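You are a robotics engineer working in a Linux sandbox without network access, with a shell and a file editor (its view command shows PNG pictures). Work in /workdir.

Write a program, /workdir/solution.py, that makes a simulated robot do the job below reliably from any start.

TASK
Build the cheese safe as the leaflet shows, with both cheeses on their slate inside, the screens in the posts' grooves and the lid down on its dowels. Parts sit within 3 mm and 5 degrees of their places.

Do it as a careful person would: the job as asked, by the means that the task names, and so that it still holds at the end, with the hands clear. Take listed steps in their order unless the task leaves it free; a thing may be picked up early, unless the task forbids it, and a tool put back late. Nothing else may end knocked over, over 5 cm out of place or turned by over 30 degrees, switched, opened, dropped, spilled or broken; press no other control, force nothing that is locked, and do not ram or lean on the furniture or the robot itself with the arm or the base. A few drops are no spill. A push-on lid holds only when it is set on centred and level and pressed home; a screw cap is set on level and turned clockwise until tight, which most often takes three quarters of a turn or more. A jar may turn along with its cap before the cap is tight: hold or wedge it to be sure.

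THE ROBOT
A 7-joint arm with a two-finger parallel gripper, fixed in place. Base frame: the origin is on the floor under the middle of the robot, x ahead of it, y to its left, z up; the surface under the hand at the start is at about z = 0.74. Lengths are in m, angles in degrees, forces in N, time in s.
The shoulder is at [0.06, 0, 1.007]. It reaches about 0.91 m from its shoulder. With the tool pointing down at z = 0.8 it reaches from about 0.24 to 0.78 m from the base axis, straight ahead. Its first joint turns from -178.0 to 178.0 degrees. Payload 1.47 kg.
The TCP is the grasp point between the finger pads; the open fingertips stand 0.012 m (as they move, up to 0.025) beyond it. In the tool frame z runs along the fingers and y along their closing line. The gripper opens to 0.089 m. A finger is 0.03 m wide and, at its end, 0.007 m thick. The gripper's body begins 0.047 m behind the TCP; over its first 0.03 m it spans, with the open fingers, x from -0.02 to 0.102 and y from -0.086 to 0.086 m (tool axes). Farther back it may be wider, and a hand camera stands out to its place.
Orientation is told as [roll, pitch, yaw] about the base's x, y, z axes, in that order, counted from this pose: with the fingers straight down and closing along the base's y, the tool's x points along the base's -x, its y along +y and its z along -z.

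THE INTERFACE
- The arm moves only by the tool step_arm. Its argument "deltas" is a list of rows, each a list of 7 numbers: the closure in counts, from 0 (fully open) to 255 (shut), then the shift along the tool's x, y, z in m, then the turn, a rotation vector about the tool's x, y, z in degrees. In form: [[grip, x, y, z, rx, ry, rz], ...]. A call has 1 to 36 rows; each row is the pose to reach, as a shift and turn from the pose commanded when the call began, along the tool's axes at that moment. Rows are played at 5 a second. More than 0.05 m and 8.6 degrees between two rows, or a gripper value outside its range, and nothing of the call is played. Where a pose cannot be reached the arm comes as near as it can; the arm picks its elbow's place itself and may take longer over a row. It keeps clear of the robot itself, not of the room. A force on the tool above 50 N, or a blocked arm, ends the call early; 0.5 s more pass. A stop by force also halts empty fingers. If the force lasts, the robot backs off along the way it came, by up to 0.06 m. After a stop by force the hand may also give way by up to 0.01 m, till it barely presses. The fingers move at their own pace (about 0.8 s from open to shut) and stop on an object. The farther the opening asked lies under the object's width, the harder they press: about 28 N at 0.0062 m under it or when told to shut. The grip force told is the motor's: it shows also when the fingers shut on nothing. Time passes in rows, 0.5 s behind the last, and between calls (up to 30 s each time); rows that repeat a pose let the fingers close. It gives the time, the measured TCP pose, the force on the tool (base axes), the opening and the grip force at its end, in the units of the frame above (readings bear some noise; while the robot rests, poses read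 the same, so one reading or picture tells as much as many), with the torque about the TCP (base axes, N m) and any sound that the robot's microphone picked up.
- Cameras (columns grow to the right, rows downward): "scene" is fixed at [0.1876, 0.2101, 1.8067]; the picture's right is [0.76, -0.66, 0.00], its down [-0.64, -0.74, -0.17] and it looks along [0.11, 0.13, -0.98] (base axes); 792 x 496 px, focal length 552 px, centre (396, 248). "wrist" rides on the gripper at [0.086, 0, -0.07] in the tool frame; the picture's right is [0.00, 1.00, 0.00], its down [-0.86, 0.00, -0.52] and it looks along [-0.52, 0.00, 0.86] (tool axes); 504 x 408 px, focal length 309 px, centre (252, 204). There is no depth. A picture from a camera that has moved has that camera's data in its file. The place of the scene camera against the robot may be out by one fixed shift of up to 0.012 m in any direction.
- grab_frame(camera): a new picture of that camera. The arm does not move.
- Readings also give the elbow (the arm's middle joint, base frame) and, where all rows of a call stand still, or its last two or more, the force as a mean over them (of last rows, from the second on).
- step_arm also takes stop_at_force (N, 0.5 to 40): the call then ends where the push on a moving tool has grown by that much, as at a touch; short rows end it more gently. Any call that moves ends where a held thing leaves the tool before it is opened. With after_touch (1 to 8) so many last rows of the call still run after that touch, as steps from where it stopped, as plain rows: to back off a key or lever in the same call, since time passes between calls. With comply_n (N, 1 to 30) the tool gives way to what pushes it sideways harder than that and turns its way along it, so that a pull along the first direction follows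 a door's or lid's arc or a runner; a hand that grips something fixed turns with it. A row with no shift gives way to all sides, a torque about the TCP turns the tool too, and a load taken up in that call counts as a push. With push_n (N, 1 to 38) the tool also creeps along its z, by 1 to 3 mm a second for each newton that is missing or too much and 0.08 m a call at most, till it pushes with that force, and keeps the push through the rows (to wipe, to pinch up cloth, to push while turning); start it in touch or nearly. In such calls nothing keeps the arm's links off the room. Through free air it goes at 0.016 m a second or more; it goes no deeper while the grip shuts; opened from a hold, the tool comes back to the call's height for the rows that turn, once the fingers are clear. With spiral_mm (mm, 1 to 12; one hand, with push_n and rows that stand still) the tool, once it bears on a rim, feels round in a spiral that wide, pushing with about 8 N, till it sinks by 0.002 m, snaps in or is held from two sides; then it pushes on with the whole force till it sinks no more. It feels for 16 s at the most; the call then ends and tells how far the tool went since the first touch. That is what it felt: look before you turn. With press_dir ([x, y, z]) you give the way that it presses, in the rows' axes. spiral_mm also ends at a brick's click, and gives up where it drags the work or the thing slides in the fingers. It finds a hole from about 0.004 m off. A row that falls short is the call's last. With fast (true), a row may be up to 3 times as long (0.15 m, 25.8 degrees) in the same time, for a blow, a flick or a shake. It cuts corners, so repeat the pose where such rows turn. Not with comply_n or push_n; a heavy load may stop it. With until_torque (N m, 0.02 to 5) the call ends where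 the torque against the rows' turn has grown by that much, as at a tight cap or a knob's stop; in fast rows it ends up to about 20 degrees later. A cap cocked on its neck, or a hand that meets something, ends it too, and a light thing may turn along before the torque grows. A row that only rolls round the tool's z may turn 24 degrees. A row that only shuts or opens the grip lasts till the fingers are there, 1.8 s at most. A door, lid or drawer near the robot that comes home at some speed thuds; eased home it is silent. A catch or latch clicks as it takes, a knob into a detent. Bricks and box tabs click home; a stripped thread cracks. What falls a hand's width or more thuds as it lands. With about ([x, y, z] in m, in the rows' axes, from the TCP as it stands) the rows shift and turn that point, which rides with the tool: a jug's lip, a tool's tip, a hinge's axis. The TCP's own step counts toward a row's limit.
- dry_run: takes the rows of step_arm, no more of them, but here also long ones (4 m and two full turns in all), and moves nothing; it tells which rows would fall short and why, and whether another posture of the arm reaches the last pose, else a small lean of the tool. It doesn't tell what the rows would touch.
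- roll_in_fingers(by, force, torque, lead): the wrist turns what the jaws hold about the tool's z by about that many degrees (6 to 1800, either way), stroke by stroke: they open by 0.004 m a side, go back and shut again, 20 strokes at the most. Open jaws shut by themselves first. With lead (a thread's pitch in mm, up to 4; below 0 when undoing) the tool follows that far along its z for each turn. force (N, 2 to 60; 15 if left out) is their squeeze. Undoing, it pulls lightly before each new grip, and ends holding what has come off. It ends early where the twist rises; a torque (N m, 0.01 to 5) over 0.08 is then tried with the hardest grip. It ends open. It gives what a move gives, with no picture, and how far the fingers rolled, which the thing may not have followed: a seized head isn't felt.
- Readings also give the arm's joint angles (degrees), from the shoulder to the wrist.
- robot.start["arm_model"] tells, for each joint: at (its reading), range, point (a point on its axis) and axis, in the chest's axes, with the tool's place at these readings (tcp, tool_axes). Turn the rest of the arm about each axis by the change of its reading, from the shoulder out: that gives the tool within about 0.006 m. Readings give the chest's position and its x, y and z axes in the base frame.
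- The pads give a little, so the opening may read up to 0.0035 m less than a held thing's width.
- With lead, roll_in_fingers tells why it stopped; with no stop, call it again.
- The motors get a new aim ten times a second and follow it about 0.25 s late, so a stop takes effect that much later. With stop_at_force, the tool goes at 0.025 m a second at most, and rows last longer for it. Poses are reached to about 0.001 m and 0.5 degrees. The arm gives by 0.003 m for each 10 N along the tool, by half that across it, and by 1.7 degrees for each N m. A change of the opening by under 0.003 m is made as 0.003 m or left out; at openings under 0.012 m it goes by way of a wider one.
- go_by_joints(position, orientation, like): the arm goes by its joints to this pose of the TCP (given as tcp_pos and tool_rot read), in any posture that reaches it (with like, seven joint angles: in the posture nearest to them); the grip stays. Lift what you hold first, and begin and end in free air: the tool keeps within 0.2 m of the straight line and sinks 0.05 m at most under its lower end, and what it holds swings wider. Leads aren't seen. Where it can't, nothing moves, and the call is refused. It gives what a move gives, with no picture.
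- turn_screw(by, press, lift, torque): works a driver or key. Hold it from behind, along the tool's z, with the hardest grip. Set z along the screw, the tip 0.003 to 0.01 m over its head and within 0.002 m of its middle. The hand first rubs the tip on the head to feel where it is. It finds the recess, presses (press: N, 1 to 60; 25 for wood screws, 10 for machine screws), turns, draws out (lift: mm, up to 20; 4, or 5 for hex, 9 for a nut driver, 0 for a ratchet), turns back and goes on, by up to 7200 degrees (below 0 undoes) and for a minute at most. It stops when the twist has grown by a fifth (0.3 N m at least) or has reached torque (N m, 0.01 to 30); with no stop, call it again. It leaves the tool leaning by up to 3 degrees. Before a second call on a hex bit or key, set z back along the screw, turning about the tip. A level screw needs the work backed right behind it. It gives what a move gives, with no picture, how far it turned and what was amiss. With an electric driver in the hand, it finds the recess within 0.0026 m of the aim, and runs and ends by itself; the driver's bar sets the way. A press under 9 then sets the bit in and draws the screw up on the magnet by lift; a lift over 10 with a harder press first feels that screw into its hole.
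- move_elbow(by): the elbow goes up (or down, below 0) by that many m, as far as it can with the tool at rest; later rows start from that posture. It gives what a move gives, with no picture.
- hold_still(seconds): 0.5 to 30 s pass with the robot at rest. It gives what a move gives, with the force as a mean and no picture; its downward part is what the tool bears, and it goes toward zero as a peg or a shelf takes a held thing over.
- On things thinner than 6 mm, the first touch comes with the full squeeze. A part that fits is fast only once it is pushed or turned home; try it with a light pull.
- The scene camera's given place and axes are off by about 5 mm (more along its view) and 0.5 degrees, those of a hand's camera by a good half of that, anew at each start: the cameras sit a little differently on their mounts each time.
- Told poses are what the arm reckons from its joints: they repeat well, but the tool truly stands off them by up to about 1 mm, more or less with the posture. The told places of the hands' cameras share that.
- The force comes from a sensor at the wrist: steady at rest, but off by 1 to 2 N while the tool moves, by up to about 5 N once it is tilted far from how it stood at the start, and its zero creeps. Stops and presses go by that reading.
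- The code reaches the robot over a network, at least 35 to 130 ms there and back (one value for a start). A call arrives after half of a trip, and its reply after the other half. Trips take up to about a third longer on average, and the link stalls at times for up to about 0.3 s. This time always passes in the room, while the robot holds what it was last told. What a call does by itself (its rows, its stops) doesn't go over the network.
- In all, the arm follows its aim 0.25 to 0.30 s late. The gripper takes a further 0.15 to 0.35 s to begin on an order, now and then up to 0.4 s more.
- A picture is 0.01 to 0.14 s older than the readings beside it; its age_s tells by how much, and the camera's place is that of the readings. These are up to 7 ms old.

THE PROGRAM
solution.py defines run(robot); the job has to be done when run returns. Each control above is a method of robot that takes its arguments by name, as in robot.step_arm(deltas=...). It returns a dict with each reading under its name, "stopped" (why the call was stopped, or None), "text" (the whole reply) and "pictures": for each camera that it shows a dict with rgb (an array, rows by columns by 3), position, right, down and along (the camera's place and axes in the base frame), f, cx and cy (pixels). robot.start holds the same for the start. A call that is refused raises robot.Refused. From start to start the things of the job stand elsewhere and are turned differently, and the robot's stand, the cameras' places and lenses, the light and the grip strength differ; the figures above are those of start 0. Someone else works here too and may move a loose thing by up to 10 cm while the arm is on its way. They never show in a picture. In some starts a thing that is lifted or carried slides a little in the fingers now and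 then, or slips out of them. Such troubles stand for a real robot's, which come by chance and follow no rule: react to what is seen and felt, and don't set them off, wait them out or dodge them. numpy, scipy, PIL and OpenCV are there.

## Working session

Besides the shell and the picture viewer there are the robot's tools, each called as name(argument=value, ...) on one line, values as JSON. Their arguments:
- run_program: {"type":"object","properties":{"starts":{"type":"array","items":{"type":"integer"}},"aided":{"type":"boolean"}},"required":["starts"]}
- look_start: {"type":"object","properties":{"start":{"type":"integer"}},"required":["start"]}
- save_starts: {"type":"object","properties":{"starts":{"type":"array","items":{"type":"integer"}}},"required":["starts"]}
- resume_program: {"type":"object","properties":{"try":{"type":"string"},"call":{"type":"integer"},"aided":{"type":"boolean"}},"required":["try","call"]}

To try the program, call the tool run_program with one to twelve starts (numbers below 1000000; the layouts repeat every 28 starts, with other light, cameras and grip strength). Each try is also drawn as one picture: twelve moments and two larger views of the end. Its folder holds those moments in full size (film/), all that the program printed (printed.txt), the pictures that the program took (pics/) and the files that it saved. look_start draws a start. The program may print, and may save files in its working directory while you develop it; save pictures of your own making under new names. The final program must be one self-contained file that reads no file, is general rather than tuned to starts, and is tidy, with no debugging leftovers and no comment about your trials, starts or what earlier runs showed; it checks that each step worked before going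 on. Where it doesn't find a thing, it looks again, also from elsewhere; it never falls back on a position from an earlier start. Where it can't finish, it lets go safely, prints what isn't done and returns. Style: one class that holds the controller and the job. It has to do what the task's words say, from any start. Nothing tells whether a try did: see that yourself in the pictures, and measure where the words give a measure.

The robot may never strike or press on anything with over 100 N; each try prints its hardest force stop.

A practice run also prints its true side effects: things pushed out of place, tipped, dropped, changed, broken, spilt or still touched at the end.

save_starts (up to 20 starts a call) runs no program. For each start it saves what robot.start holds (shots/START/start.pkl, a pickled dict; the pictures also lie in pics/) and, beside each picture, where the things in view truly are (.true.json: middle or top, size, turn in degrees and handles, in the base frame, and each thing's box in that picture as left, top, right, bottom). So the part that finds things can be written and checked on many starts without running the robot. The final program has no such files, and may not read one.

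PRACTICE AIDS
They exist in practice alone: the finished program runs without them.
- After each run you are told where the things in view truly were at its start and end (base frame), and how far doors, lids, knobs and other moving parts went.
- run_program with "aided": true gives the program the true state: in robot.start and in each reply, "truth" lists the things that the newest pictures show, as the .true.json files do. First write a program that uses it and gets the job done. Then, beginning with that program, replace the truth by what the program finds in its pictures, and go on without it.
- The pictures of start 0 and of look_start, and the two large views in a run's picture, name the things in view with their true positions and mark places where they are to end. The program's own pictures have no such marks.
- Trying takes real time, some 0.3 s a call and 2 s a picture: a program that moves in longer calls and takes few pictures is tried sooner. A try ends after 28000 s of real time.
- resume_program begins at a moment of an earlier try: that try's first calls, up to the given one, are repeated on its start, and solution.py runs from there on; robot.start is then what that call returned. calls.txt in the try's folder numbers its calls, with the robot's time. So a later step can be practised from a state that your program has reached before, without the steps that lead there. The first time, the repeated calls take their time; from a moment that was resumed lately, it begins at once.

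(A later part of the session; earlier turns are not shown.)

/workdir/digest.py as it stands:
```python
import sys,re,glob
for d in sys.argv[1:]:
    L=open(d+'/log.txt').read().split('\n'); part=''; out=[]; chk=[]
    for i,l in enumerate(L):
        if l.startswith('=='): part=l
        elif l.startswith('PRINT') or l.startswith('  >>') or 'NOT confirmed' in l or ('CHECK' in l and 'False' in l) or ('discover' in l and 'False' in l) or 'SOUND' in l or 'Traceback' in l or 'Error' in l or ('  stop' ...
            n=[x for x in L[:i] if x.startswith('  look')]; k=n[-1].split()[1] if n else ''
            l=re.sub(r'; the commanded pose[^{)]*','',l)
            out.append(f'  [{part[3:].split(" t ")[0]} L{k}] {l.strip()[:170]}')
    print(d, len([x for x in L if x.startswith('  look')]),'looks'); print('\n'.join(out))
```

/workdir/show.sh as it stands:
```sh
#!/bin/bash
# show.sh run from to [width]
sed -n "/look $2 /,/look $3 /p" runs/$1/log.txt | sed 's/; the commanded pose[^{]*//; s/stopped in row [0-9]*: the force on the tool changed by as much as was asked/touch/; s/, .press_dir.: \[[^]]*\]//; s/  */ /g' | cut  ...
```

run_program(starts=[55,56,57,58,59,60,61,62,63,64,65,66], aided=true)

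```text
start 55: the program ran to its end; ended at 521 s after 296 calls; force stops 0; side effects: none; picture: runs/038_start55/film.png
truly, at the start (base frame, m): cheese safe base middle [0.444, 0.266, 0.75], turned 35.0 degrees; grooved post middle [0.153, 0.501, 0.818], turned -61.0 degrees; grooved post middle [0.181, 0.45, 0.818], turned -61.0 degrees; grooved post middle [0.208, 0.399, 0.818], turned -61.0 degrees; grooved post middle [0.236, 0.348, 0.818], turned -61.0 degrees; short screen middle [0.323, 0.544, 0.805], turned -38.0 degrees; short screen middle [0.348, 0.575, 0.805], turned -38.0 degrees; long screen middle [0.372, 0.607, 0.805], turned -38.0 degrees; long screen middle [0.396, 0.639, 0.805], turned -38.0 degrees; cheese slate middle [0.479, 0.038, 0.775], turned -58.0 degrees; round cheese middle [0.371, 0.098, 0.755], turned 34.0 degrees; square cheese middle [0.53, -0.085, 0.753], turned -175.0 degrees; cheese safe lid middle [0.699, 0.071, 0.762], turned 22.0 degrees
truly, at the end (base frame, m): cheese safe base middle [0.443, 0.266, 0.75], turned 35.0 degrees; grooved post middle [0.337, 0.27, 0.818], turned -55.0 degrees; grooved post middle [0.412, 0.163, 0.818], turned -145.0 degrees; grooved post middle [0.475, 0.368, 0.818], turned -145.0 degrees; grooved post middle [0.55, 0.262, 0.818], turned -145.0 degrees; short screen middle [0.374, 0.216, 0.817], turned -55.0 degrees; long screen middle [0.407, 0.319, 0.817], turned -145.0 degrees; cheese safe lid middle [0.444, 0.267, 0.897], turned 35.0 degrees
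The cheese safe is built.

start 56: the program ran to its end; ended at 548 s after 296 calls; force stops 0; side effects: none; picture: runs/038_start56/film.png
truly, at the start (base frame, m): cheese safe base middle [0.383, 0.409, 0.75], turned 159.0 degrees; grooved post middle [0.017, 0.567, 0.818], turned -45.0 degrees; grooved post middle [0.058, 0.527, 0.818], turned -45.0 degrees; grooved post middle [0.099, 0.486, 0.818], turned -45.0 degrees; grooved post middle [0.14, 0.445, 0.818], turned -45.0 degrees; short screen middle [0.148, 0.592, 0.805], turned -48.0 degrees; short screen middle [0.178, 0.619, 0.805], turned -48.0 degrees; long screen middle [0.208, 0.645, 0.805], turned -48.0 degrees; long screen middle [0.237, 0.672, 0.805], turned -48.0 degrees; cheese slate middle [0.434, 0.145, 0.775], turned 33.0 degrees; round cheese middle [0.495, 0.008, 0.755], turned 113.0 degrees; square cheese middle [0.638, 0.083, 0.753], turned 57.0 degrees; cheese safe lid middle [0.599, 0.25, 0.762], turned -48.0 degrees
truly, at the end (base frame, m): cheese safe base middle [0.383, 0.409, 0.75], turned 158.0 degrees; grooved post middle [0.279, 0.38, 0.818], turned -22.0 degrees; grooved post middle [0.438, 0.317, 0.818], turned -112.0 degrees; grooved post middle [0.328, 0.501, 0.818], turned -111.0 degrees; grooved post middle [0.486, 0.438, 0.818], turned -113.0 degrees; short screen middle [0.304, 0.441, 0.817], turned -112.0 degrees; cheese slate middle [0.383, 0.409, 0.795], turned 159.0 degrees; square cheese middle [0.348, 0.424, 0.779], turned 68.0 degrees; cheese safe lid middle [0.382, 0.41, 0.897], turned -21.0 degrees
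The cheese safe is built.

start 57: the program ran to its end; ended at 553 s after 317 calls; force stops 0; side effects: none; picture: runs/038_start57/film.png
truly, at the start (base frame, m): cheese safe base middle [0.317, 0.478, 0.75], turned -125.0 degrees; grooved post middle [-0.016, 0.6, 0.818], turned -43.0 degrees; grooved post middle [0.027, 0.561, 0.818], turned -43.0 degrees; grooved post middle [0.069, 0.522, 0.818], turned -43.0 degrees; grooved post middle [0.112, 0.482, 0.818], turned -43.0 degrees; short screen middle [0.053, 0.669, 0.805], turned -32.0 degrees; short screen middle [0.074, 0.703, 0.805], turned -32.0 degrees; long screen middle [0.095, 0.737, 0.805], turned -32.0 degrees; long screen middle [0.116, 0.771, 0.805], turned -32.0 degrees; cheese slate middle [0.378, 0.25, 0.775], turned -52.0 degrees; round cheese middle [0.598, 0.195, 0.755], turned 156.0 degrees; square cheese middle [0.478, 0.13, 0.753], turned 72.0 degrees; cheese safe lid middle [0.524, 0.343, 0.762], turned -39.0 degrees; post holder middle [0.048, 0.541, 0.75], turned -43.0 degrees; screen holder middle [0.084, 0.72, 0.754], turned -32.0 degrees
truly, at the end (base frame, m): cheese safe base middle [0.317, 0.478, 0.75], turned -125.0 degrees; grooved post middle [0.322, 0.371, 0.818], turned -35.0 degrees; grooved post middle [0.215, 0.446, 0.818], turned -125.0 degrees; grooved post middle [0.419, 0.511, 0.818], turned -125.0 degrees; grooved post middle [0.313, 0.585, 0.818], turned -124.0 degrees; short screen middle [0.269, 0.408, 0.817], turned -35.0 degrees; cheese safe lid middle [0.318, 0.478, 0.897], turned 55.0 degrees; cheese safe leaflet middle [0.498, 0.691, 0.873], turned -43.0 degrees
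The cheese safe is built.

start 58: the program ran to its end; ended at 619 s after 337 calls; force stops 0; side effects: none; picture: runs/038_start58/film.png
truly, at the start (base frame, m): cheese safe base middle [0.446, 0.338, 0.75], turned -139.0 degrees; grooved post middle [0.163, 0.556, 0.818], turned -58.0 degrees; grooved post middle [0.193, 0.506, 0.818], turned -58.0 degrees; grooved post middle [0.224, 0.457, 0.818], turned -58.0 degrees; grooved post middle [0.254, 0.408, 0.818], turned -58.0 degrees; short screen middle [0.34, 0.542, 0.805], turned -33.0 degrees; short screen middle [0.362, 0.576, 0.805], turned -33.0 degrees; long screen middle [0.384, 0.609, 0.805], turned -33.0 degrees; long screen middle [0.406, 0.643, 0.805], turned -33.0 degrees; cheese slate middle [0.604, 0.166, 0.775], turned -45.0 degrees; round cheese middle [0.567, 0.022, 0.755], turned -171.0 degrees; square cheese middle [0.433, 0.121, 0.753], turned -83.0 degrees; cheese safe lid middle [0.816, 0.24, 0.762], turned -150.0 degrees; post holder middle [0.208, 0.482, 0.75], turned -58.0 degrees; screen holder middle [0.373, 0.592, 0.754], turned -33.0 degrees
truly, at the end (base frame, m): cheese safe base middle [0.446, 0.338, 0.75], turned -139.0 degrees; grooved post middle [0.34, 0.331, 0.818], turned -49.0 degrees; grooved post middle [0.425, 0.234, 0.818], turned -138.0 degrees; grooved post middle [0.467, 0.444, 0.818], turned -139.0 degrees; grooved post middle [0.553, 0.346, 0.818], turned -139.0 degrees; cheese safe lid middle [0.446, 0.339, 0.897], turned -138.0 degrees
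lid: the arm was stopped (stopped in row 4: the held thing left the tool; the commanded pose is now the measured one); trying again
lid: the arm was stopped (stopped in row 4: the held thing left the tool; the commanded pose is now the measured one); trying again
The cheese safe is built.

start 59: the program ran to its end; ended at 1082 s after 476 calls; force stops 0; side effects: none; picture: runs/038_start59/film.png
truly, at the start (base frame, m): cheese safe base middle [0.363, 0.437, 0.75], turned -108.0 degrees; grooved post middle [-0.001, 0.61, 0.818], turned -57.0 degrees; grooved post middle [0.031, 0.562, 0.818], turned -57.0 degrees; grooved post middle [0.062, 0.513, 0.818], turned -57.0 degrees; grooved post middle [0.094, 0.464, 0.818], turned -57.0 degrees; short screen middle [0.2, 0.617, 0.805], turned -44.0 degrees; short screen middle [0.228, 0.646, 0.805], turned -44.0 degrees; long screen middle [0.256, 0.675, 0.805], turned -44.0 degrees; long screen middle [0.284, 0.703, 0.805], turned -44.0 degrees; cheese slate middle [0.408, 0.133, 0.775], turned -58.0 degrees; round cheese middle [0.184, 0.304, 0.755], turned 130.0 degrees; square cheese middle [0.479, 0.011, 0.753], turned -21.0 degrees; cheese safe lid middle [0.592, 0.193, 0.762], turned -48.0 degrees
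truly, at the end (base frame, m): cheese safe base middle [0.363, 0.436, 0.75], turned -108.0 degrees; grooved post middle [0.275, 0.375, 0.818], turned -108.0 degrees; grooved post middle [0.399, 0.335, 0.818], turned -108.0 degrees; grooved post middle [0.327, 0.537, 0.818], turned -108.0 degrees; grooved post middle [0.451, 0.497, 0.818], turned -108.0 degrees; short screen middle [0.389, 0.517, 0.817], turned -18.0 degrees; short screen middle [0.336, 0.355, 0.817], turned 163.0 degrees; long screen middle [0.425, 0.415, 0.817], turned 72.0 degrees; long screen middle [0.3, 0.455, 0.817], turned -108.0 degrees; cheese slate middle [0.364, 0.436, 0.795], turned 72.0 degrees; round cheese middle [0.375, 0.47, 0.781], turned -165.0 degrees; square cheese middle [0.352, 0.397, 0.779], turned -18.0 degrees; cheese safe lid middle [0.592, 0.193, 0.762], turned -48.0 degrees
square cheese: the fingers met something; trying again
square cheese: the fingers met something; trying again
square cheese: the fingers met something; trying again
square cheese: the fingers met something; trying again
square cheese: the fingers met something; trying again
square cheese: the fingers met something; trying again
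square cheese: the fingers met something; trying again
square cheese: the fingers met something; trying again
square cheese: the fingers met something; trying again
square cheese: the fingers met something; trying again
Stopped: the square cheese won't go into its place.
Not in place: square cheese, lid

start 60: the program ran to its end; ended at 602 s after 320 calls; force stops 0; side effects: none; picture: runs/038_start60/film.png
truly, at the start (base frame, m): cheese safe base middle [0.409, 0.398, 0.75], turned 145.0 degrees; grooved post middle [0.089, 0.619, 0.818], turned -40.0 degrees; grooved post middle [0.134, 0.582, 0.818], turned -40.0 degrees; grooved post middle [0.178, 0.545, 0.818], turned -40.0 degrees; grooved post middle [0.223, 0.508, 0.818], turned -40.0 degrees; short screen middle [0.256, 0.616, 0.805], turned -60.0 degrees; short screen middle [0.291, 0.636, 0.805], turned -60.0 degrees; long screen middle [0.326, 0.656, 0.805], turned -60.0 degrees; long screen middle [0.36, 0.676, 0.805], turned -60.0 degrees; cheese slate middle [0.417, 0.131, 0.775], turned -63.0 degrees; round cheese middle [0.323, 0.227, 0.755], turned 0.0 degrees; square cheese middle [0.516, -0.043, 0.753], turned -148.0 degrees; cheese safe lid middle [0.613, 0.206, 0.762], turned -51.0 degrees; post holder middle [0.156, 0.564, 0.75], turned -40.0 degrees; screen holder middle [0.308, 0.646, 0.754], turned -60.0 degrees
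truly, at the end (base frame, m): cheese safe base middle [0.409, 0.398, 0.75], turned 145.0 degrees; grooved post middle [0.301, 0.394, 0.818], turned -35.0 degrees; grooved post middle [0.441, 0.296, 0.818], turned -124.0 degrees; grooved post middle [0.376, 0.5, 0.818], turned -124.0 degrees; grooved post middle [0.516, 0.403, 0.818], turned -124.0 degrees; cheese safe lid middle [0.409, 0.398, 0.897], turned -35.0 degrees; cheese safe leaflet middle [0.677, 0.505, 0.873], turned -59.0 degrees
round cheese: it slipped out; trying again
The cheese safe is built.

start 61: the program ran to its end; ended at 615 s after 332 calls; force stops 0; side effects: none; picture: runs/038_start61/film.png
truly, at the start (base frame, m): cheese safe base middle [0.486, 0.437, 0.75], turned -89.0 degrees; grooved post middle [0.099, 0.559, 0.818], turned -33.0 degrees; grooved post middle [0.147, 0.527, 0.818], turned -33.0 degrees; grooved post middle [0.196, 0.495, 0.818], turned -33.0 degrees; grooved post middle [0.244, 0.463, 0.818], turned -33.0 degrees; short screen middle [0.269, 0.622, 0.805], turned -22.0 degrees; short screen middle [0.284, 0.659, 0.805], turned -22.0 degrees; long screen middle [0.299, 0.696, 0.805], turned -22.0 degrees; long screen middle [0.314, 0.733, 0.805], turned -22.0 degrees; cheese slate middle [0.553, 0.125, 0.775], turned -111.0 degrees; round cheese middle [0.416, 0.248, 0.755], turned 22.0 degrees; square cheese middle [0.668, 0.062, 0.753], turned 47.0 degrees; cheese safe lid middle [0.724, 0.232, 0.762], turned -40.0 degrees
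truly, at the end (base frame, m): cheese safe base middle [0.486, 0.437, 0.75], turned -89.0 degrees; grooved post middle [0.422, 0.351, 0.818], turned -90.0 degrees; grooved post middle [0.552, 0.352, 0.818], turned -179.0 degrees; grooved post middle [0.42, 0.521, 0.818], turned -89.0 degrees; grooved post middle [0.55, 0.522, 0.818], turned 91.0 degrees; short screen middle [0.487, 0.352, 0.817], turned 0.0 degrees; cheese slate middle [0.487, 0.437, 0.795], turned -90.0 degrees; cheese safe lid middle [0.487, 0.437, 0.897], turned 91.0 degrees; cheese safe leaflet middle [0.752, 0.589, 0.873], turned -45.0 degrees
long screen: the fingers didn't get it; trying again
The cheese safe is built.

start 62: the program ran to its end; ended at 561 s after 300 calls; force stops 0; side effects: none; picture: runs/038_start62/film.png
truly, at the start (base frame, m): cheese safe base middle [0.46, 0.313, 0.75], turned -155.0 degrees; grooved post middle [0.116, 0.541, 0.818], turned -46.0 degrees; grooved post middle [0.156, 0.499, 0.818], turned -46.0 degrees; grooved post middle [0.196, 0.457, 0.818], turned -46.0 degrees; grooved post middle [0.236, 0.416, 0.818], turned -46.0 degrees; short screen middle [0.252, 0.538, 0.805], turned -49.0 degrees; short screen middle [0.283, 0.564, 0.805], turned -49.0 degrees; long screen middle [0.313, 0.59, 0.805], turned -49.0 degrees; long screen middle [0.343, 0.616, 0.805], turned -49.0 degrees; cheese slate middle [0.474, 0.075, 0.775], turned -55.0 degrees; round cheese middle [0.553, -0.107, 0.755], turned 106.0 degrees; square cheese middle [0.588, -0.037, 0.753], turned 137.0 degrees; cheese safe lid middle [0.699, 0.132, 0.762], turned -72.0 degrees; post holder middle [0.176, 0.478, 0.75], turned -46.0 degrees; screen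 holder middle [0.298, 0.577, 0.754], turned -49.0 degrees
truly, at the end (base frame, m): cheese safe base middle [0.46, 0.313, 0.75], turned -155.0 degrees; grooved post middle [0.411, 0.218, 0.818], turned -64.0 degrees; grooved post middle [0.355, 0.335, 0.818], turned -155.0 degrees; grooved post middle [0.565, 0.29, 0.818], turned -155.0 degrees; grooved post middle [0.51, 0.408, 0.818], turned 25.0 degrees; short screen middle [0.383, 0.276, 0.817], turned -65.0 degrees; cheese safe lid middle [0.46, 0.313, 0.897], turned 25.0 degrees
The cheese safe is built.

start 63: the program ran to its end; ended at 576 s after 315 calls; force stops 0; side effects: none; picture: runs/038_start63/film.png
truly, at the start (base frame, m): cheese safe base middle [0.367, 0.481, 0.75], turned 5.0 degrees; grooved post middle [-0.01, 0.614, 0.818], turned -46.0 degrees; grooved post middle [0.03, 0.572, 0.818], turned -46.0 degrees; grooved post middle [0.07, 0.53, 0.818], turned -46.0 degrees; grooved post middle [0.11, 0.488, 0.818], turned -46.0 degrees; short screen middle [0.109, 0.677, 0.805], turned -51.0 degrees; short screen middle [0.141, 0.702, 0.805], turned -51.0 degrees; long screen middle [0.172, 0.727, 0.805], turned -51.0 degrees; long screen middle [0.203, 0.752, 0.805], turned -51.0 degrees; cheese slate middle [0.427, 0.216, 0.775], turned -43.0 degrees; round cheese middle [0.408, 0.107, 0.755], turned 138.0 degrees; square cheese middle [0.504, 0.055, 0.753], turned -42.0 degrees; cheese safe lid middle [0.632, 0.267, 0.762], turned -136.0 degrees
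truly, at the end (base frame, m): cheese safe base middle [0.367, 0.481, 0.75], turned 5.0 degrees; grooved post middle [0.287, 0.41, 0.818], turned 5.0 degrees; grooved post middle [0.457, 0.424, 0.818], turned -176.0 degrees; grooved post middle [0.277, 0.54, 0.818], turned -85.0 degrees; grooved post middle [0.446, 0.553, 0.818], turned -86.0 degrees; short screen middle [0.282, 0.475, 0.817], turned -86.0 degrees; cheese safe lid middle [0.367, 0.481, 0.897], turned 5.0 degrees; cheese safe leaflet middle [0.666, 0.581, 0.873], turned -46.0 degrees
The cheese safe is built.

start 64: the program ran to its end; ended at 577 s after 304 calls; force stops 0; side effects: none; picture: runs/038_start64/film.png
truly, at the start (base frame, m): cheese safe base middle [0.482, 0.165, 0.75], turned -93.0 degrees; grooved post middle [0.305, 0.534, 0.818], turned -86.0 degrees; grooved post middle [0.309, 0.476, 0.818], turned -86.0 degrees; grooved post middle [0.312, 0.418, 0.818], turned -86.0 degrees; grooved post middle [0.316, 0.36, 0.818], turned -86.0 degrees; short screen middle [0.435, 0.492, 0.805], turned -93.0 degrees; short screen middle [0.475, 0.49, 0.805], turned -93.0 degrees; long screen middle [0.515, 0.488, 0.805], turned -93.0 degrees; long screen middle [0.555, 0.486, 0.805], turned -93.0 degrees; cheese slate middle [0.392, -0.046, 0.775], turned -165.0 degrees; round cheese middle [0.453, -0.167, 0.755], turned 28.0 degrees; square cheese middle [0.442, -0.253, 0.753], turned -101.0 degrees; cheese safe lid middle [0.615, -0.128, 0.762], turned 9.0 degrees
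truly, at the end (base frame, m): cheese safe base middle [0.482, 0.166, 0.75], turned -93.0 degrees; grooved post middle [0.412, 0.084, 0.818], turned -93.0 degrees; grooved post middle [0.422, 0.254, 0.818], turned 177.0 degrees; grooved post middle [0.542, 0.077, 0.818], turned 177.0 degrees; grooved post middle [0.551, 0.247, 0.818], turned 178.0 degrees; long screen middle [0.417, 0.168, 0.817], turned -93.0 degrees; cheese safe lid middle [0.482, 0.166, 0.897], turned 87.0 degrees
The cheese safe is built.

start 65: the program ran to its end; ended at 592 s after 330 calls; force stops 0; side effects: none; picture: runs/038_start65/film.png
truly, at the start (base frame, m): cheese safe base middle [0.345, 0.394, 0.75], turned -60.0 degrees; grooved post middle [0.025, 0.624, 0.818], turned -42.0 degrees; grooved post middle [0.068, 0.585, 0.818], turned -42.0 degrees; grooved post middle [0.111, 0.546, 0.818], turned -42.0 degrees; grooved post middle [0.154, 0.507, 0.818], turned -42.0 degrees; short screen middle [0.216, 0.627, 0.805], turned -43.0 degrees; short screen middle [0.243, 0.657, 0.805], turned -43.0 degrees; long screen middle [0.27, 0.686, 0.805], turned -43.0 degrees; long screen middle [0.297, 0.715, 0.805], turned -43.0 degrees; cheese slate middle [0.421, 0.141, 0.775], turned 98.0 degrees; round cheese middle [0.451, -0.014, 0.755], turned -127.0 degrees; square cheese middle [0.534, 0.011, 0.753], turned -65.0 degrees; cheese safe lid middle [0.585, 0.224, 0.762], turned -54.0 degrees; post holder middle [0.089, 0.565, 0.75], turned -42.0 degrees
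truly, at the end (base frame, m): cheese safe base middle [0.345, 0.394, 0.75], turned -60.0 degrees; grooved post middle [0.332, 0.288, 0.818], turned -60.0 degrees; grooved post middle [0.246, 0.435, 0.818], turned -149.0 degrees; grooved post middle [0.445, 0.354, 0.818], turned -150.0 degrees; grooved post middle [0.358, 0.501, 0.818], turned -149.0 degrees; long screen middle [0.289, 0.361, 0.817], turned 120.0 degrees; cheese safe lid middle [0.345, 0.395, 0.897], turned -60.0 degrees
long screen: the arm was stopped (stopped in row 7: the held thing left the tool; the commanded pose is now the measured one); trying again
The cheese safe is built.

start 66: the program ran to its end; ended at 562 s after 310 calls; force stops 0; side effects: none; picture: runs/038_start66/film.png
truly, at the start (base frame, m): cheese safe base middle [0.385, 0.32, 0.75], turned 128.0 degrees; grooved post middle [0.081, 0.595, 0.818], turned -45.0 degrees; grooved post middle [0.123, 0.554, 0.818], turned -45.0 degrees; grooved post middle [0.164, 0.513, 0.818], turned -45.0 degrees; grooved post middle [0.205, 0.472, 0.818], turned -45.0 degrees; short screen middle [0.308, 0.564, 0.805], turned -40.0 degrees; short screen middle [0.333, 0.595, 0.805], turned -40.0 degrees; long screen middle [0.359, 0.626, 0.805], turned -40.0 degrees; long screen middle [0.385, 0.656, 0.805], turned -40.0 degrees; cheese slate middle [0.417, 0.098, 0.775], turned -59.0 degrees; round cheese middle [0.365, 0.016, 0.755], turned 131.0 degrees; square cheese middle [0.457, -0.06, 0.753], turned -107.0 degrees; cheese safe lid middle [0.639, 0.101, 0.762], turned -136.0 degrees; cheese safe leaflet middle [0.688, 0.524, 0.873], turned -55.0 degrees; screen holder middle [0.346, 0.61, 0.754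], turned -40.0 degrees
truly, at the end (base frame, m): cheese safe base middle [0.385, 0.32, 0.75], turned 127.0 degrees; grooved post middle [0.385, 0.213, 0.818], turned -52.0 degrees; grooved post middle [0.282, 0.348, 0.818], turned -142.0 degrees; grooved post middle [0.488, 0.292, 0.818], turned -143.0 degrees; grooved post middle [0.385, 0.428, 0.818], turned -143.0 degrees; long screen middle [0.334, 0.28, 0.817], turned -53.0 degrees; cheese safe lid middle [0.385, 0.32, 0.897], turned -53.0 degrees
The cheese safe is built.
```

```bash
cd /workdir; python digest.py $(ls -dv runs/038_*) | grep -v "SOUND\|confirmed base\|is built" | cut -c1-140
```

```text
runs/038_start55 92 looks
runs/038_start56 88 looks
runs/038_start57 91 looks
  [long screen L75] >> bring_nearer long screen
runs/038_start58 100 looks
  [long screen L71] >> bring_nearer long screen
  [lid L81] stop stopped in row 4: the held thing left the tool{} short [-299.1  -98.4 -238.5    4.7   -0.   -10.7] F [-0.1, 0.0, -0.3] open
  [lid L81] PRINT lid: the arm was stopped (stopped in row 4: the held thing left the tool); trying again
  [lid L82] >> find lid
  [lid L87] stop stopped in row 4: the held thing left the tool{} short [-297.7 -109.5 -232.5    4.2   -0.1   -9.3] F [0.1, 0.1, -0.5] open 
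  [lid L87] PRINT lid: the arm was stopped (stopped in row 4: the held thing left the tool); trying again
  [lid L88] >> find lid
runs/038_start59 137 looks
  [round cheese L48] stop stopped in row 2: the held thing left the tool{'stop_at_force': 15} short [ 0.   0.3  0.4 -0.2 -0.1 -0.1] F [0.0, 
  [long screen L77] >> work_in long screen
  [long screen L78] stop stopped in row 2: it sank and bears again, or is held from two sides{'push_n': 16, 'spiral_mm': 3, 'press_dir': [-0
  [long screen L79] CHECK 1 long screen False [ 2.1  0.6  2.7 -0.2  0.4  0.4]
  [long screen L82] CHECK 3 long screen False [-2.8  1.5  6.8  0.3  3.6  0.4]
  [long screen L91] CHECK 3 square cheese False [ 0.9 -2.4  0.   0.   0.   0.2]
  [square cheese L92] PRINT square cheese: the fingers met something; trying again
  [square cheese L93] >> find square cheese
  [square cheese L97] PRINT square cheese: the fingers met something; trying again
  [square cheese L98] >> find square cheese
  [square cheese L102] PRINT square cheese: the fingers met something; trying again
  [square cheese L103] >> find square cheese
  [square cheese L107] PRINT square cheese: the fingers met something; trying again
  [square cheese L108] >> find square cheese
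  [square cheese L112] PRINT square cheese: the fingers met something; trying again
  [square cheese L113] >> find square cheese
  [square cheese L117] PRINT square cheese: the fingers met something; trying again
  [square cheese L118] >> find square cheese
  [square cheese L122] PRINT square cheese: the fingers met something; trying again
  [square cheese L123] >> find square cheese
  [square cheese L127] PRINT square cheese: the fingers met something; trying again
  [square cheese L128] >> find square cheese
  [square cheese L132] PRINT square cheese: the fingers met something; trying again
  [square cheese L133] >> find square cheese
  [square cheese L137] PRINT square cheese: the fingers met something; trying again
  [square cheese L137] PRINT Stopped: the square cheese won't go into its place.
  [square cheese L137] PRINT Not in place: square cheese, lid
runs/038_start60 96 looks
  [round cheese L48] PRINT round cheese: it slipped out; trying again
  [round cheese L49] >> find round cheese
runs/038_start61 93 looks
  [long screen L68] >> bring_nearer long screen
  [long screen L73] >> bring_nearer long screen
  [long screen L73] PRINT long screen: the fingers didn't get it; trying again
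  [long screen L74] >> find long screen
runs/038_start62 92 looks
  [slate L38] NOT confirmed slate [0.31]
  [slate L38] >> find slate
runs/038_start63 91 looks
  [long screen L75] >> bring_nearer long screen
runs/038_start64 93 looks
runs/038_start65 97 looks
  [long screen L76] >> bring_nearer long screen
  [long screen L76] stop stopped in row 7: the held thing left the tool{} short [ 0.3  0.6 -4.5  0.2  0.   0. ] F [0.3, -0.6, 0.2] open 0.0 
  [long screen L76] PRINT long screen: the arm was stopped (stopped in row 7: the held thing left the tool); trying again
  [long screen L77] >> find long screen
  [long screen L81] >> bring_nearer long screen
runs/038_start66 92 looks
  [long screen L75] >> bring_nearer long screen
```

```bash
cd /workdir && ./show.sh 038_start59 46 58 170 | grep -v "match base\|match post"; echo ......; ./show.sh 038_start59 72 93 170 | grep -v "match base\|match post\|CHECK 3 post"
```

```text
 look 46 call 150 t=285.7 z=0.980 r=0.525 tw=92 tilt=0 J3=-11 open=0.0884 gf=0.0
 CHECK 3 post True [-0.2 0.1 0.1 -0. 0. 0.7]
 CHECK 3 post True [-0.3 -0.2 0.2 -0.4 -0.2 0.7]
 CHECK 3 post True [-0.2 0.2 -0.4 0.3 -0.2 0.5]
 CHECK 3 post True [-0.4 0.1 -0.6 -0.3 -0.3 0.5]
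 match slate q=0.96 moved [-0.4 -1. 0. 0. 0. -0.4] | vs truth [0.5 0.4 0.5] yaw -0.1 tilt 0
 CHECK 3 slate True [-0.4 -1. 0. 0. 0. -0.4]
== round cheese t 285.7 call 150
 grasp at [ 0. 0. 26.] tilt 0 skew 0 lean 0 effort 0.14 seat 0.43 stretch 0.253
 look 47 call 152 t=291.0 z=0.836 r=0.329 tw=66 tilt=0 J3=-1 open=0.0578 gf=0.0
 match round cheese q=0.93 moved [-1.2 0.6 -0.3 0. 0. 0.2] | vs truth [1.4 1.7 0.2] yaw -38.2 tilt 0
 look 48 call 155 t=295.0 z=0.766 r=0.331 tw=66 tilt=0 J3=-0 open=0.0578 gf=0.0
 match round cheese q=0.87 moved [ 0.3 -0.2 -1.1 0. 0. 0.3] | vs truth [ 1.3 1.4 -0.6] yaw -37.9 tilt 0
 grip 0.0422 -> 0.0432 10.4 F [-0.2, 0.0, 0.3]
 stop stopped in row 2: the held thing left the tool{'stop_at_force': 15} short [ 0. 0.3 0.4 -0.2 -0.1 -0.1] F [0.0, -0.6, 0.9] open 0.0432 t 298.3 call 157
 look 49 call 160 t=304.4 z=0.876 r=0.569 tw=-15 tilt=0 J3=-8 open=0.0432 gf=2.3
 match round cheese q=0.24 moved [-0.7 -1.7 0.2 -0.4 0.1 -0. ] | vs truth [-0.5 -0.4 21.1] yaw -33.0 tilt 0
 match round cheese q=0.90 moved [ -0.8 -0.1 -17.2 -0.1 0. 0. ] | vs truth [-0.2 1.2 -0.3] yaw -33.0 tilt 0
 HELD round cheese True [ -0.5 -0.6 -47.3] tilt 0.1 foot z 0.0892 T [0.03, -0.06, 0.01]
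 look 50 call 163 t=308.5 z=0.825 r=0.570 tw=-16 tilt=0 J3=-7 open=0.0432 gf=2.2
 match round cheese q=0.85 moved [ 0.2 -0.1 0.3 0.1 -0.1 0.1] | vs truth [ 0.4 1.5 -0.3] yaw -33.4 tilt 0
 match round cheese q=0.85 moved [ 0.2 -0.2 4.3 0.1 -0.1 0. ] | vs truth [ 0.4 1.5 -0.3] yaw -33.5 tilt 0
 HELD round cheese True [ -0.4 -0.4 -47. ] tilt 0.0 foot z 0.0382 T [0.0, -0.04, 0.0]
 stop touch{'stop_at_force': 3} short [ 0.4 0. 6.8 0. 0.1 -0.3] F [-0.4, -0.2, -0.4] open 0.0432 t 311.3 call 165
 let go; in base [-37.5 -0. 25.3]
 grip 0.0580 -> 0.0581 0.0 F [-0.4, -0.1, 0.1]
 look 51 call 168 t=314.3 z=0.883 r=0.569 tw=-15 tilt=0 J3=-6 open=0.0581 gf=0.2
 match round cheese q=0.93 moved [ 0.1 -1.2 0. 0. 0. -0.3] | vs truth [-0.1 1.2 0.5] yaw -33.0 tilt 0
 CHECK 1 round cheese True [ 0.1 -1.2 0. 0. 0. -0.3]
== square cheese t 314.3 call 168
 grasp at [ 0. 0. 26.] tilt 0 skew 0 lean 0 effort 0.15 seat 0.17 stretch 0.344
 look 52 call 171 t=320.7 z=0.835 r=0.422 tw=-70 tilt=0 J3=-25 open=0.0581 gf=0.0
 match square cheese q=0.94 moved [-0.1 0.5 0.3 0. 0. -1.7] | vs truth [ 0.9 1.9 -0.1] yaw 0.7 tilt 0
 look 53 call 174 t=324.7 z=0.765 r=0.422 tw=-68 tilt=0 J3=-27 open=0.0581 gf=0.1
 match square cheese q=0.73 moved [-0.1 1. -0.3 0. 0. 0. ] | vs truth [ 1. 2.7 -0.7] yaw 0.7 tilt 0
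 grip 0.0402 -> 0.0419 4.8 F [-0.8, -0.4, 1.2]
 elbow [ 31. 12. -28. 139. 11.] -> [ 31. 12. -28. 139. 11.]
 look 54 call 180 t=334.6 z=0.876 r=0.498 tw=-19 tilt=0 J3=-5 open=0.0419 gf=4.6
 match square cheese q=0.83 moved [ 1. 0.3 0.1 1.3 -0.1 0. ] | vs truth [-0.3 2.9 0.3] yaw -0.6 tilt 0
 match square cheese q=0.85 moved [ 1.1 0.2 3.9 1.2 -0.1 0.1] | vs truth [-0.3 2.7 0.1] yaw -0.6 tilt 0
 HELD square cheese True [ -0. -0.8 -25. ] tilt 1.2 foot z 0.1107 T [0.04, -0.04, 0.0]
 look 55 call 183 t=338.9 z=0.803 r=0.498 tw=-19 tilt=1 J3=-4 open=0.0419 gf=4.3
 match square cheese q=0.82 moved [ 0.2 0.4 -0. -0.1 0.1 -0. ] | vs truth [0.6 3.5 0.3] yaw -0.7 tilt 1
 match square cheese q=0.79 moved [ 0.2 0.1 3.7 -0.5 0.1 -0. ] | vs truth [0.6 3.3 0.1] yaw -0.7 tilt 1
 HELD square cheese True [ -0.4 -0.6 -25.1] tilt 1.2 foot z 0.0377 T [0.04, -0.05, 0.0]
 stop touch{'stop_at_force': 3} short [ 0.1 -0.4 8.3 0.1 -0.1 0. ] F [-0.5, -1.0, 1.1] open 0.0419 t 341.6 call 185
 let go; in base [37.9 0.4 26.8]
 grip 0.0580 -> 0.0578 0.0 F [-0.1, -0.3, 0.1]
 look 56 call 188 t=344.7 z=0.862 r=0.497 tw=-19 tilt=1 J3=-4 open=0.0578 gf=0.0
 match square cheese q=0.91 moved [ 0.8 -1.1 0. 0. 0. 0.2] | vs truth [ 0.5 2.7 -0.4] yaw -0.5 tilt 0
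 CHECK 1 square cheese True [ 0.8 -1.1 0. 0. 0. 0.2]
 look 57 call 190 t=347.7 z=1.110 r=0.493 tw=0 tilt=28 J3=-1 open=0.0884 gf=0.1
 look 58 call 192 t=351.9 z=0.980 r=0.526 tw=-92 tilt=0 J3=-2 open=0.0884 gf=0.1
......
 look 72 call 249 t=459.1 z=0.932 r=0.555 tw=-23 tilt=1 J3=16 open=0.0221 gf=0.0
 match long screen q=0.93 moved [ 0.3 0.6 0.1 -0.2 -0.4 -0.1] | vs truth [ 0.1 0.4 -0.3] yaw 0.3 tilt 0
 CHECK 1 long screen True [ 0.3 0.6 0.1 -0.2 -0.4 -0.1]
== long screen t 459.1 call 249
 grasp at [ 0. 0. 102.] tilt 12 skew 0 lean 12 effort 2.77 seat 0.01 stretch 0.647
 look 73 call 251 t=463.8 z=0.920 r=0.739 tw=-64 tilt=14 J3=29 open=0.0221 gf=0.1
 match screen rack q=0.88 moved [-0.2 -0.6 -0.3 0. 0. -0.3] | vs truth [-0.3 1.4 -0.3] yaw -0.5 tilt 0
 match long screen q=0.83 moved [ 0.2 -0.9 -0. -0.3 0. 0.3] | vs truth [-0.5 0.7 -0.4] yaw -0.2 tilt 0
 grip 0.0000 -> 0.0056 27.0 F [-0.3, -0.1, 0.1]
 look 74 call 259 t=478.2 z=1.014 r=0.518 tw=-10 tilt=13 J3=26 open=0.0056 gf=26.8
 match long screen q=0.54 moved [-0.2 -0.6 0. 0.1 0.1 0.3] | vs truth [-0.6 0.9 -0.1] yaw 0.7 tilt 1
 match long screen q=0.54 moved [-0.3 -0.5 1.2 0.1 0.1 0.4] | vs truth [-0.4 1. -2.9] yaw 0.8 tilt 1
 match long screen q=0.86 moved [-44.4 -0.8 11.1 0.2 28.9 0.7] | vs truth [-1. -0. 0.7] yaw 0.6 tilt 1
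 HELD long screen True [ 25.7 -2. -97.8] tilt 15.7 foot z 0.1731 T [0.02, -0.05, 0.0]
 look 75 call 262 t=480.9 z=0.994 r=0.516 tw=-10 tilt=16 J3=26 open=0.0056 gf=26.5
 match long screen q=0.81 moved [-0.3 -0.1 0.1 -0. 0.1 -0.1] | vs truth [-0.9 0.9 0.5] yaw 0.1 tilt 3
 match long screen q=0.77 moved [-0.7 -0.1 0.7 -0. 0. -0. ] | vs truth [-0.7 1.3 -2.8] yaw 0.2 tilt 3
 HELD long screen True [ 25.4 -2.1 -97.8] tilt 15.6 foot z 0.1529 T [0.06, -0.05, 0.01]
 look 76 call 264 t=482.1 z=0.993 r=0.517 tw=-10 tilt=15 J3=26 open=0.0056 gf=26.3
 match long screen q=0.86 moved [-0.5 -0. 0.1 -0. 0.1 -0.1] | vs truth [-1.1 0.4 0.7] yaw 0.0 tilt 2
 match long screen q=0.79 moved [-0.8 -0.1 1. -0. 0. 0. ] | vs truth [-1. 0.7 -2.4] yaw 0.1 tilt 2
 HELD long screen True [ 24.8 -2.1 -97.8] tilt 15.5 foot z 0.1521 T [0.06, -0.05, 0.01]
 look 77 call 266 t=483.3 z=0.993 r=0.517 tw=-10 tilt=15 J3=26 open=0.0056 gf=26.9
 match long screen q=0.87 moved [ 0.4 -0.1 -0.1 0. -0. -0. ] | vs truth [-1.1 0.5 1. ] yaw 0.5 tilt 3
 match long screen q=0.81 moved [-0.1 -0.2 2.8 0. 0.2 -0.1] | vs truth [-1.1 0.8 -0.1] yaw 0.5 tilt 3
 HELD long screen True [ 25.2 -2.3 -97.8] tilt 15.5 foot z 0.1524 T [0.06, -0.04, 0.01]
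 stop touch{'stop_at_force': 10} short [-8.3 -0.4 30.5 -0. -0.5 0.3] F [-1.0, -1.3, -0.2] open 0.0056 t 490.6 call 268
 >> work_in long screen
 look 78 call 269 t=490.6 z=0.875 r=0.516 tw=-11 tilt=16 J3=26 open=0.0056 gf=26.3
 match long screen q=0.79 moved [-0.2 -0.2 0.1 0. 0.2 0. ] | vs truth [-0.8 0.7 1.3] yaw -0.4 tilt 3
 match long screen q=0.80 moved [-0.4 -0.2 3.8 0. 0.2 0. ] | vs truth [-0.8 0.8 1. ] yaw -0.4 tilt 3
 HELD long screen True [ 25. -2.5 -97.8] tilt 15.3 foot z 0.0337 T [0.13, -0.03, 0.08]
 stop stopped in row 2: it sank and bears again, or is held from two sides{'push_n': 16, 'spiral_mm': 3} short [ 5.1 -1.9 -4.6 -0.5 -0.7 0.2] F [-1.4, -1.2, 0.4] open 0.0
 t: 502.0 tcp_pos: [0.3022, 0.4524, 0.8687] tool_rot: [0.6, 16.6, -106.9] force: [-1.4, -1.2, 0.4] mean force: [-1.74, -1.59, 7.34] wrist_torque: [0.06, 0.06, -0.1] openi
 stop touch{'stop_at_force': 10} short [-4.1 -1.6 25.1 -0.3 -1. 0.2] F [-1.2, -0.9, 0.1] open 0.0056 t 503.1 call 271
 let go; in base [ 1.3 -64.1 27.3]
 grip 0.0220 -> 0.0221 0.0 F [-0.2, -0.4, 0.2]
 look 79 call 274 t=506.1 z=0.938 r=0.513 tw=-11 tilt=16 J3=28 open=0.0221 gf=0.1
 match long screen q=0.89 moved [ 2.1 0.6 2.7 -0.2 0.4 0.4] | vs truth [-1.3 0. -4.6] yaw -0.3 tilt 4
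 CHECK 1 long screen False [ 2.1 0.6 2.7 -0.2 0.4 0.4]
 elbow [ 34. 0. 28. 127. 4.] -> [ 34. 0. 28. 127. 4.]
 look 80 call 277 t=509.5 z=1.110 r=0.493 tw=-0 tilt=28 J3=22 open=0.0888 gf=0.0
 elbow [ 30. -20. 22. 122. 12.] -> [ 30. -20. 22. 122. 12.]
 look 81 call 280 t=514.7 z=0.979 r=0.525 tw=-93 tilt=0 J3=24 open=0.0888 gf=0.1
 look 82 call 284 t=523.3 z=0.980 r=0.525 tw=92 tilt=0 J3=4 open=0.0888 gf=0.1
 match long screen q=0.80 moved [-2.8 1.5 6.8 0.3 3.6 0.4] | vs truth [-0.2 0.6 -0.7] yaw -0.3 tilt 4
 CHECK 3 long screen False [-2.8 1.5 6.8 0.3 3.6 0.4]
 grasp at [ 0. 0. 102.] tilt 0 skew 0 lean 4 effort 0.00 seat 0.00 stretch 0.434
 look 83 call 286 t=529.9 z=0.939 r=0.513 tw=-11 tilt=4 J3=19 open=0.0221 gf=0.0
 match long screen q=0.90 moved [-0.9 -0. -0.1 -0.1 0. 0.2] | vs truth [-0.4 1.6 -0.7] yaw -0.3 tilt 4
 grip 0.0000 -> 0.0056 26.7 F [-0.3, -0.6, 0.5]
 look 84 call 292 t=538.7 z=1.015 r=0.516 tw=-10 tilt=0 J3=17 open=0.0056 gf=26.4
 match long screen q=0.85 moved [-1.2 0.1 0.1 0.1 0.3 0. ] | vs truth [-0.1 2.3 -0.4] yaw -0.0 tilt 1
 match long screen q=0.84 moved [-1.2 0. 3.7 0.1 0.4 0. ] | vs truth [-0.1 2.3 -0.7] yaw -0.0 tilt 1
 HELD long screen True [ -1. -0.6 -102.2] tilt 0.4 foot z 0.1729 T [0.03, -0.04, 0.01]
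 look 85 call 295 t=541.1 z=0.994 r=0.516 tw=-10 tilt=1 J3=17 open=0.0056 gf=26.3
 match long screen q=0.78 moved [-0.6 0.2 -0. 0.1 0. 0.1] | vs truth [-0.2 2.2 -0.2] yaw 0.5 tilt 0
 match long screen q=0.79 moved [-0.5 0.2 3.3 0.1 0.1 0.1] | vs truth [-0.2 2.1 -1. ] yaw 0.4 tilt 0
 HELD long screen True [ -1.6 -0.4 -102.2] tilt 0.4 foot z 0.1521 T [0.03, -0.05, 0.01]
 look 86 call 297 t=542.4 z=0.994 r=0.515 tw=-10 tilt=0 J3=17 open=0.0056 gf=26.6
 match long screen q=0.84 moved [ 0.1 0.2 0. 0.1 -0.1 0. ] | vs truth [ 0. 2.1 -0.1] yaw -0.0 tilt 0
 match long screen q=0.79 moved [ 0.1 0. 3.5 0. 0. -0. ] | vs truth [-0.1 2.1 -0.6] yaw -0.1 tilt 0
 HELD long screen True [ -1.5 -0.2 -102.2] tilt 0.4 foot z 0.1522 T [0.02, -0.03, 0.01]
 look 87 call 299 t=543.6 z=0.994 r=0.516 tw=-9 tilt=1 J3=17 open=0.0056 gf=26.6
 match long screen q=0.83 moved [ 0.1 -0. 0.1 0.1 0.1 0.1] | vs truth [-0.1 2. -0.4] yaw 0.5 tilt 0
 match long screen q=0.83 moved [ 0.1 -0.1 3.7 0.1 0.1 0.1] | vs truth [-0.2 1.9 -0.8] yaw 0.5 tilt 0
 HELD long screen True [ -1.4 -0.2 -102.1] tilt 0.5 foot z 0.152 T [0.05, -0.04, 0.01]
 stop touch{'stop_at_force': 10} short [-0.8 -0.3 18.1 -0.1 -0.2 0.1] F [0.4, -0.3, 1.2] open 0.0056 t 551.5 call 301
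 let go; in base [ -1.2 -64.7 20.1]
 grip 0.0220 -> 0.0221 0.0 F [-0.2, -0.2, 0.3]
 look 88 call 304 t=554.5 z=0.933 r=0.516 tw=-9 tilt=0 J3=17 open=0.0221 gf=0.0
 match long screen q=0.90 moved [-0.6 0.3 -0.4 0.4 0.4 -0.3] | vs truth [-0.2 0.7 -0.7] yaw -0.3 tilt 0
 CHECK 1 long screen True [-0.6 0.3 -0.4 0.4 0.4 -0.3]
 look 89 call 306 t=557.0 z=1.110 r=0.490 tw=-0 tilt=28 J3=13 open=0.0888 gf=0.1
 look 90 call 308 t=561.2 z=0.980 r=0.523 tw=-92 tilt=0 J3=14 open=0.0888 gf=0.1
 look 91 call 311 t=568.6 z=0.980 r=0.522 tw=92 tilt=0 J3=-9 open=0.0888 gf=0.0
 match slate q=0.83 moved [ 0.1 -0.8 -0. 0. 0. -0.5] | vs truth [0.4 0.6 0.5] yaw -0.3 tilt 0
 CHECK 3 slate True [ 0.1 -0.8 -0. 0. 0. -0.5]
 match round cheese q=0.82 moved [ 1. -1.6 0. 0. 0. -0.1] | vs truth [0.6 1.1 0.5] yaw -32.8 tilt 0
 CHECK 3 round cheese True [ 1. -1.6 0. 0. 0. -0.1]
 match square cheese q=0.88 moved [ 0.9 -2.4 0. 0. 0. 0.2] | vs truth [ 0.2 1. -0.4] yaw 0.4 tilt 0
 CHECK 3 square cheese False [ 0.9 -2.4 0. 0. 0. 0.2]
 match short screen q=0.70 moved [-1.1 1.9 0.5 1. 0.2 0. ] | vs truth [-1.1 2.9 0.2] yaw 0.3 tilt 0
 CHECK 3 short screen True [-1.1 1.9 0.5 1. 0.2 0. ]
 match short screen q=0.78 moved [ 1.4 -0.2 1.1 -0.3 0.9 0.7] | vs truth [-0.5 1.4 0.8] yaw -0.0 tilt 0
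 CHECK 3 short screen True [ 1.4 -0.2 1.1 -0.3 0.9 0.7]
 match long screen q=0.88 moved [-0.4 -0.3 0.4 -0. -0.3 -0.2] | vs truth [0.5 0.2 0.1] yaw 0.1 tilt 0
 CHECK 3 long screen True [-0.4 -0.3 0.4 -0. -0.3 -0.2]
 match long screen q=0.86 moved [ 1.9 -0.2 -0.1 0.3 0.2 -0.5] | vs truth [-0.5 -0.3 -0.4] yaw -0.2 tilt 0
 CHECK 3 long screen True [ 1.9 -0.2 -0.1 0.3 0.2 -0.5]
== square cheese t 568.6 call 311
 grasp at [ 0. 0. 32.] tilt 0 skew 0 lean 0 effort 6.57 seat 37.74 stretch 0.419
 look 92 call 314 t=594.4 z=0.868 r=0.493 tw=-19 tilt=0 J3=3 open=0.0581 gf=0.0
 NOT confirmed base [0.57]
 match square cheese q=0.91 moved [0. 1.3 1.4 0. 0. 0. ] | vs truth [0.6 2.3 1. ] yaw 0.5 tilt 0
 stop touch{'stop_at_force': 5} short [-0.6 -0.2 29.9 0.4 0.1 -0.2] F [-0.6, -0.9, 1.4] open 0.0581 t 597.7 call 316
PRINT square cheese: the fingers met something; trying again
 STATE 316
 let go; in base [39.8 1. 26. ]
 grip 0.0580 -> 0.0581 0.1 F [-0.5, -0.4, 0.8]
 look 93 call 320 t=602.8 z=1.111 r=0.491 tw=-0 tilt=28 J3=4 open=0.0581 gf=0.2
```

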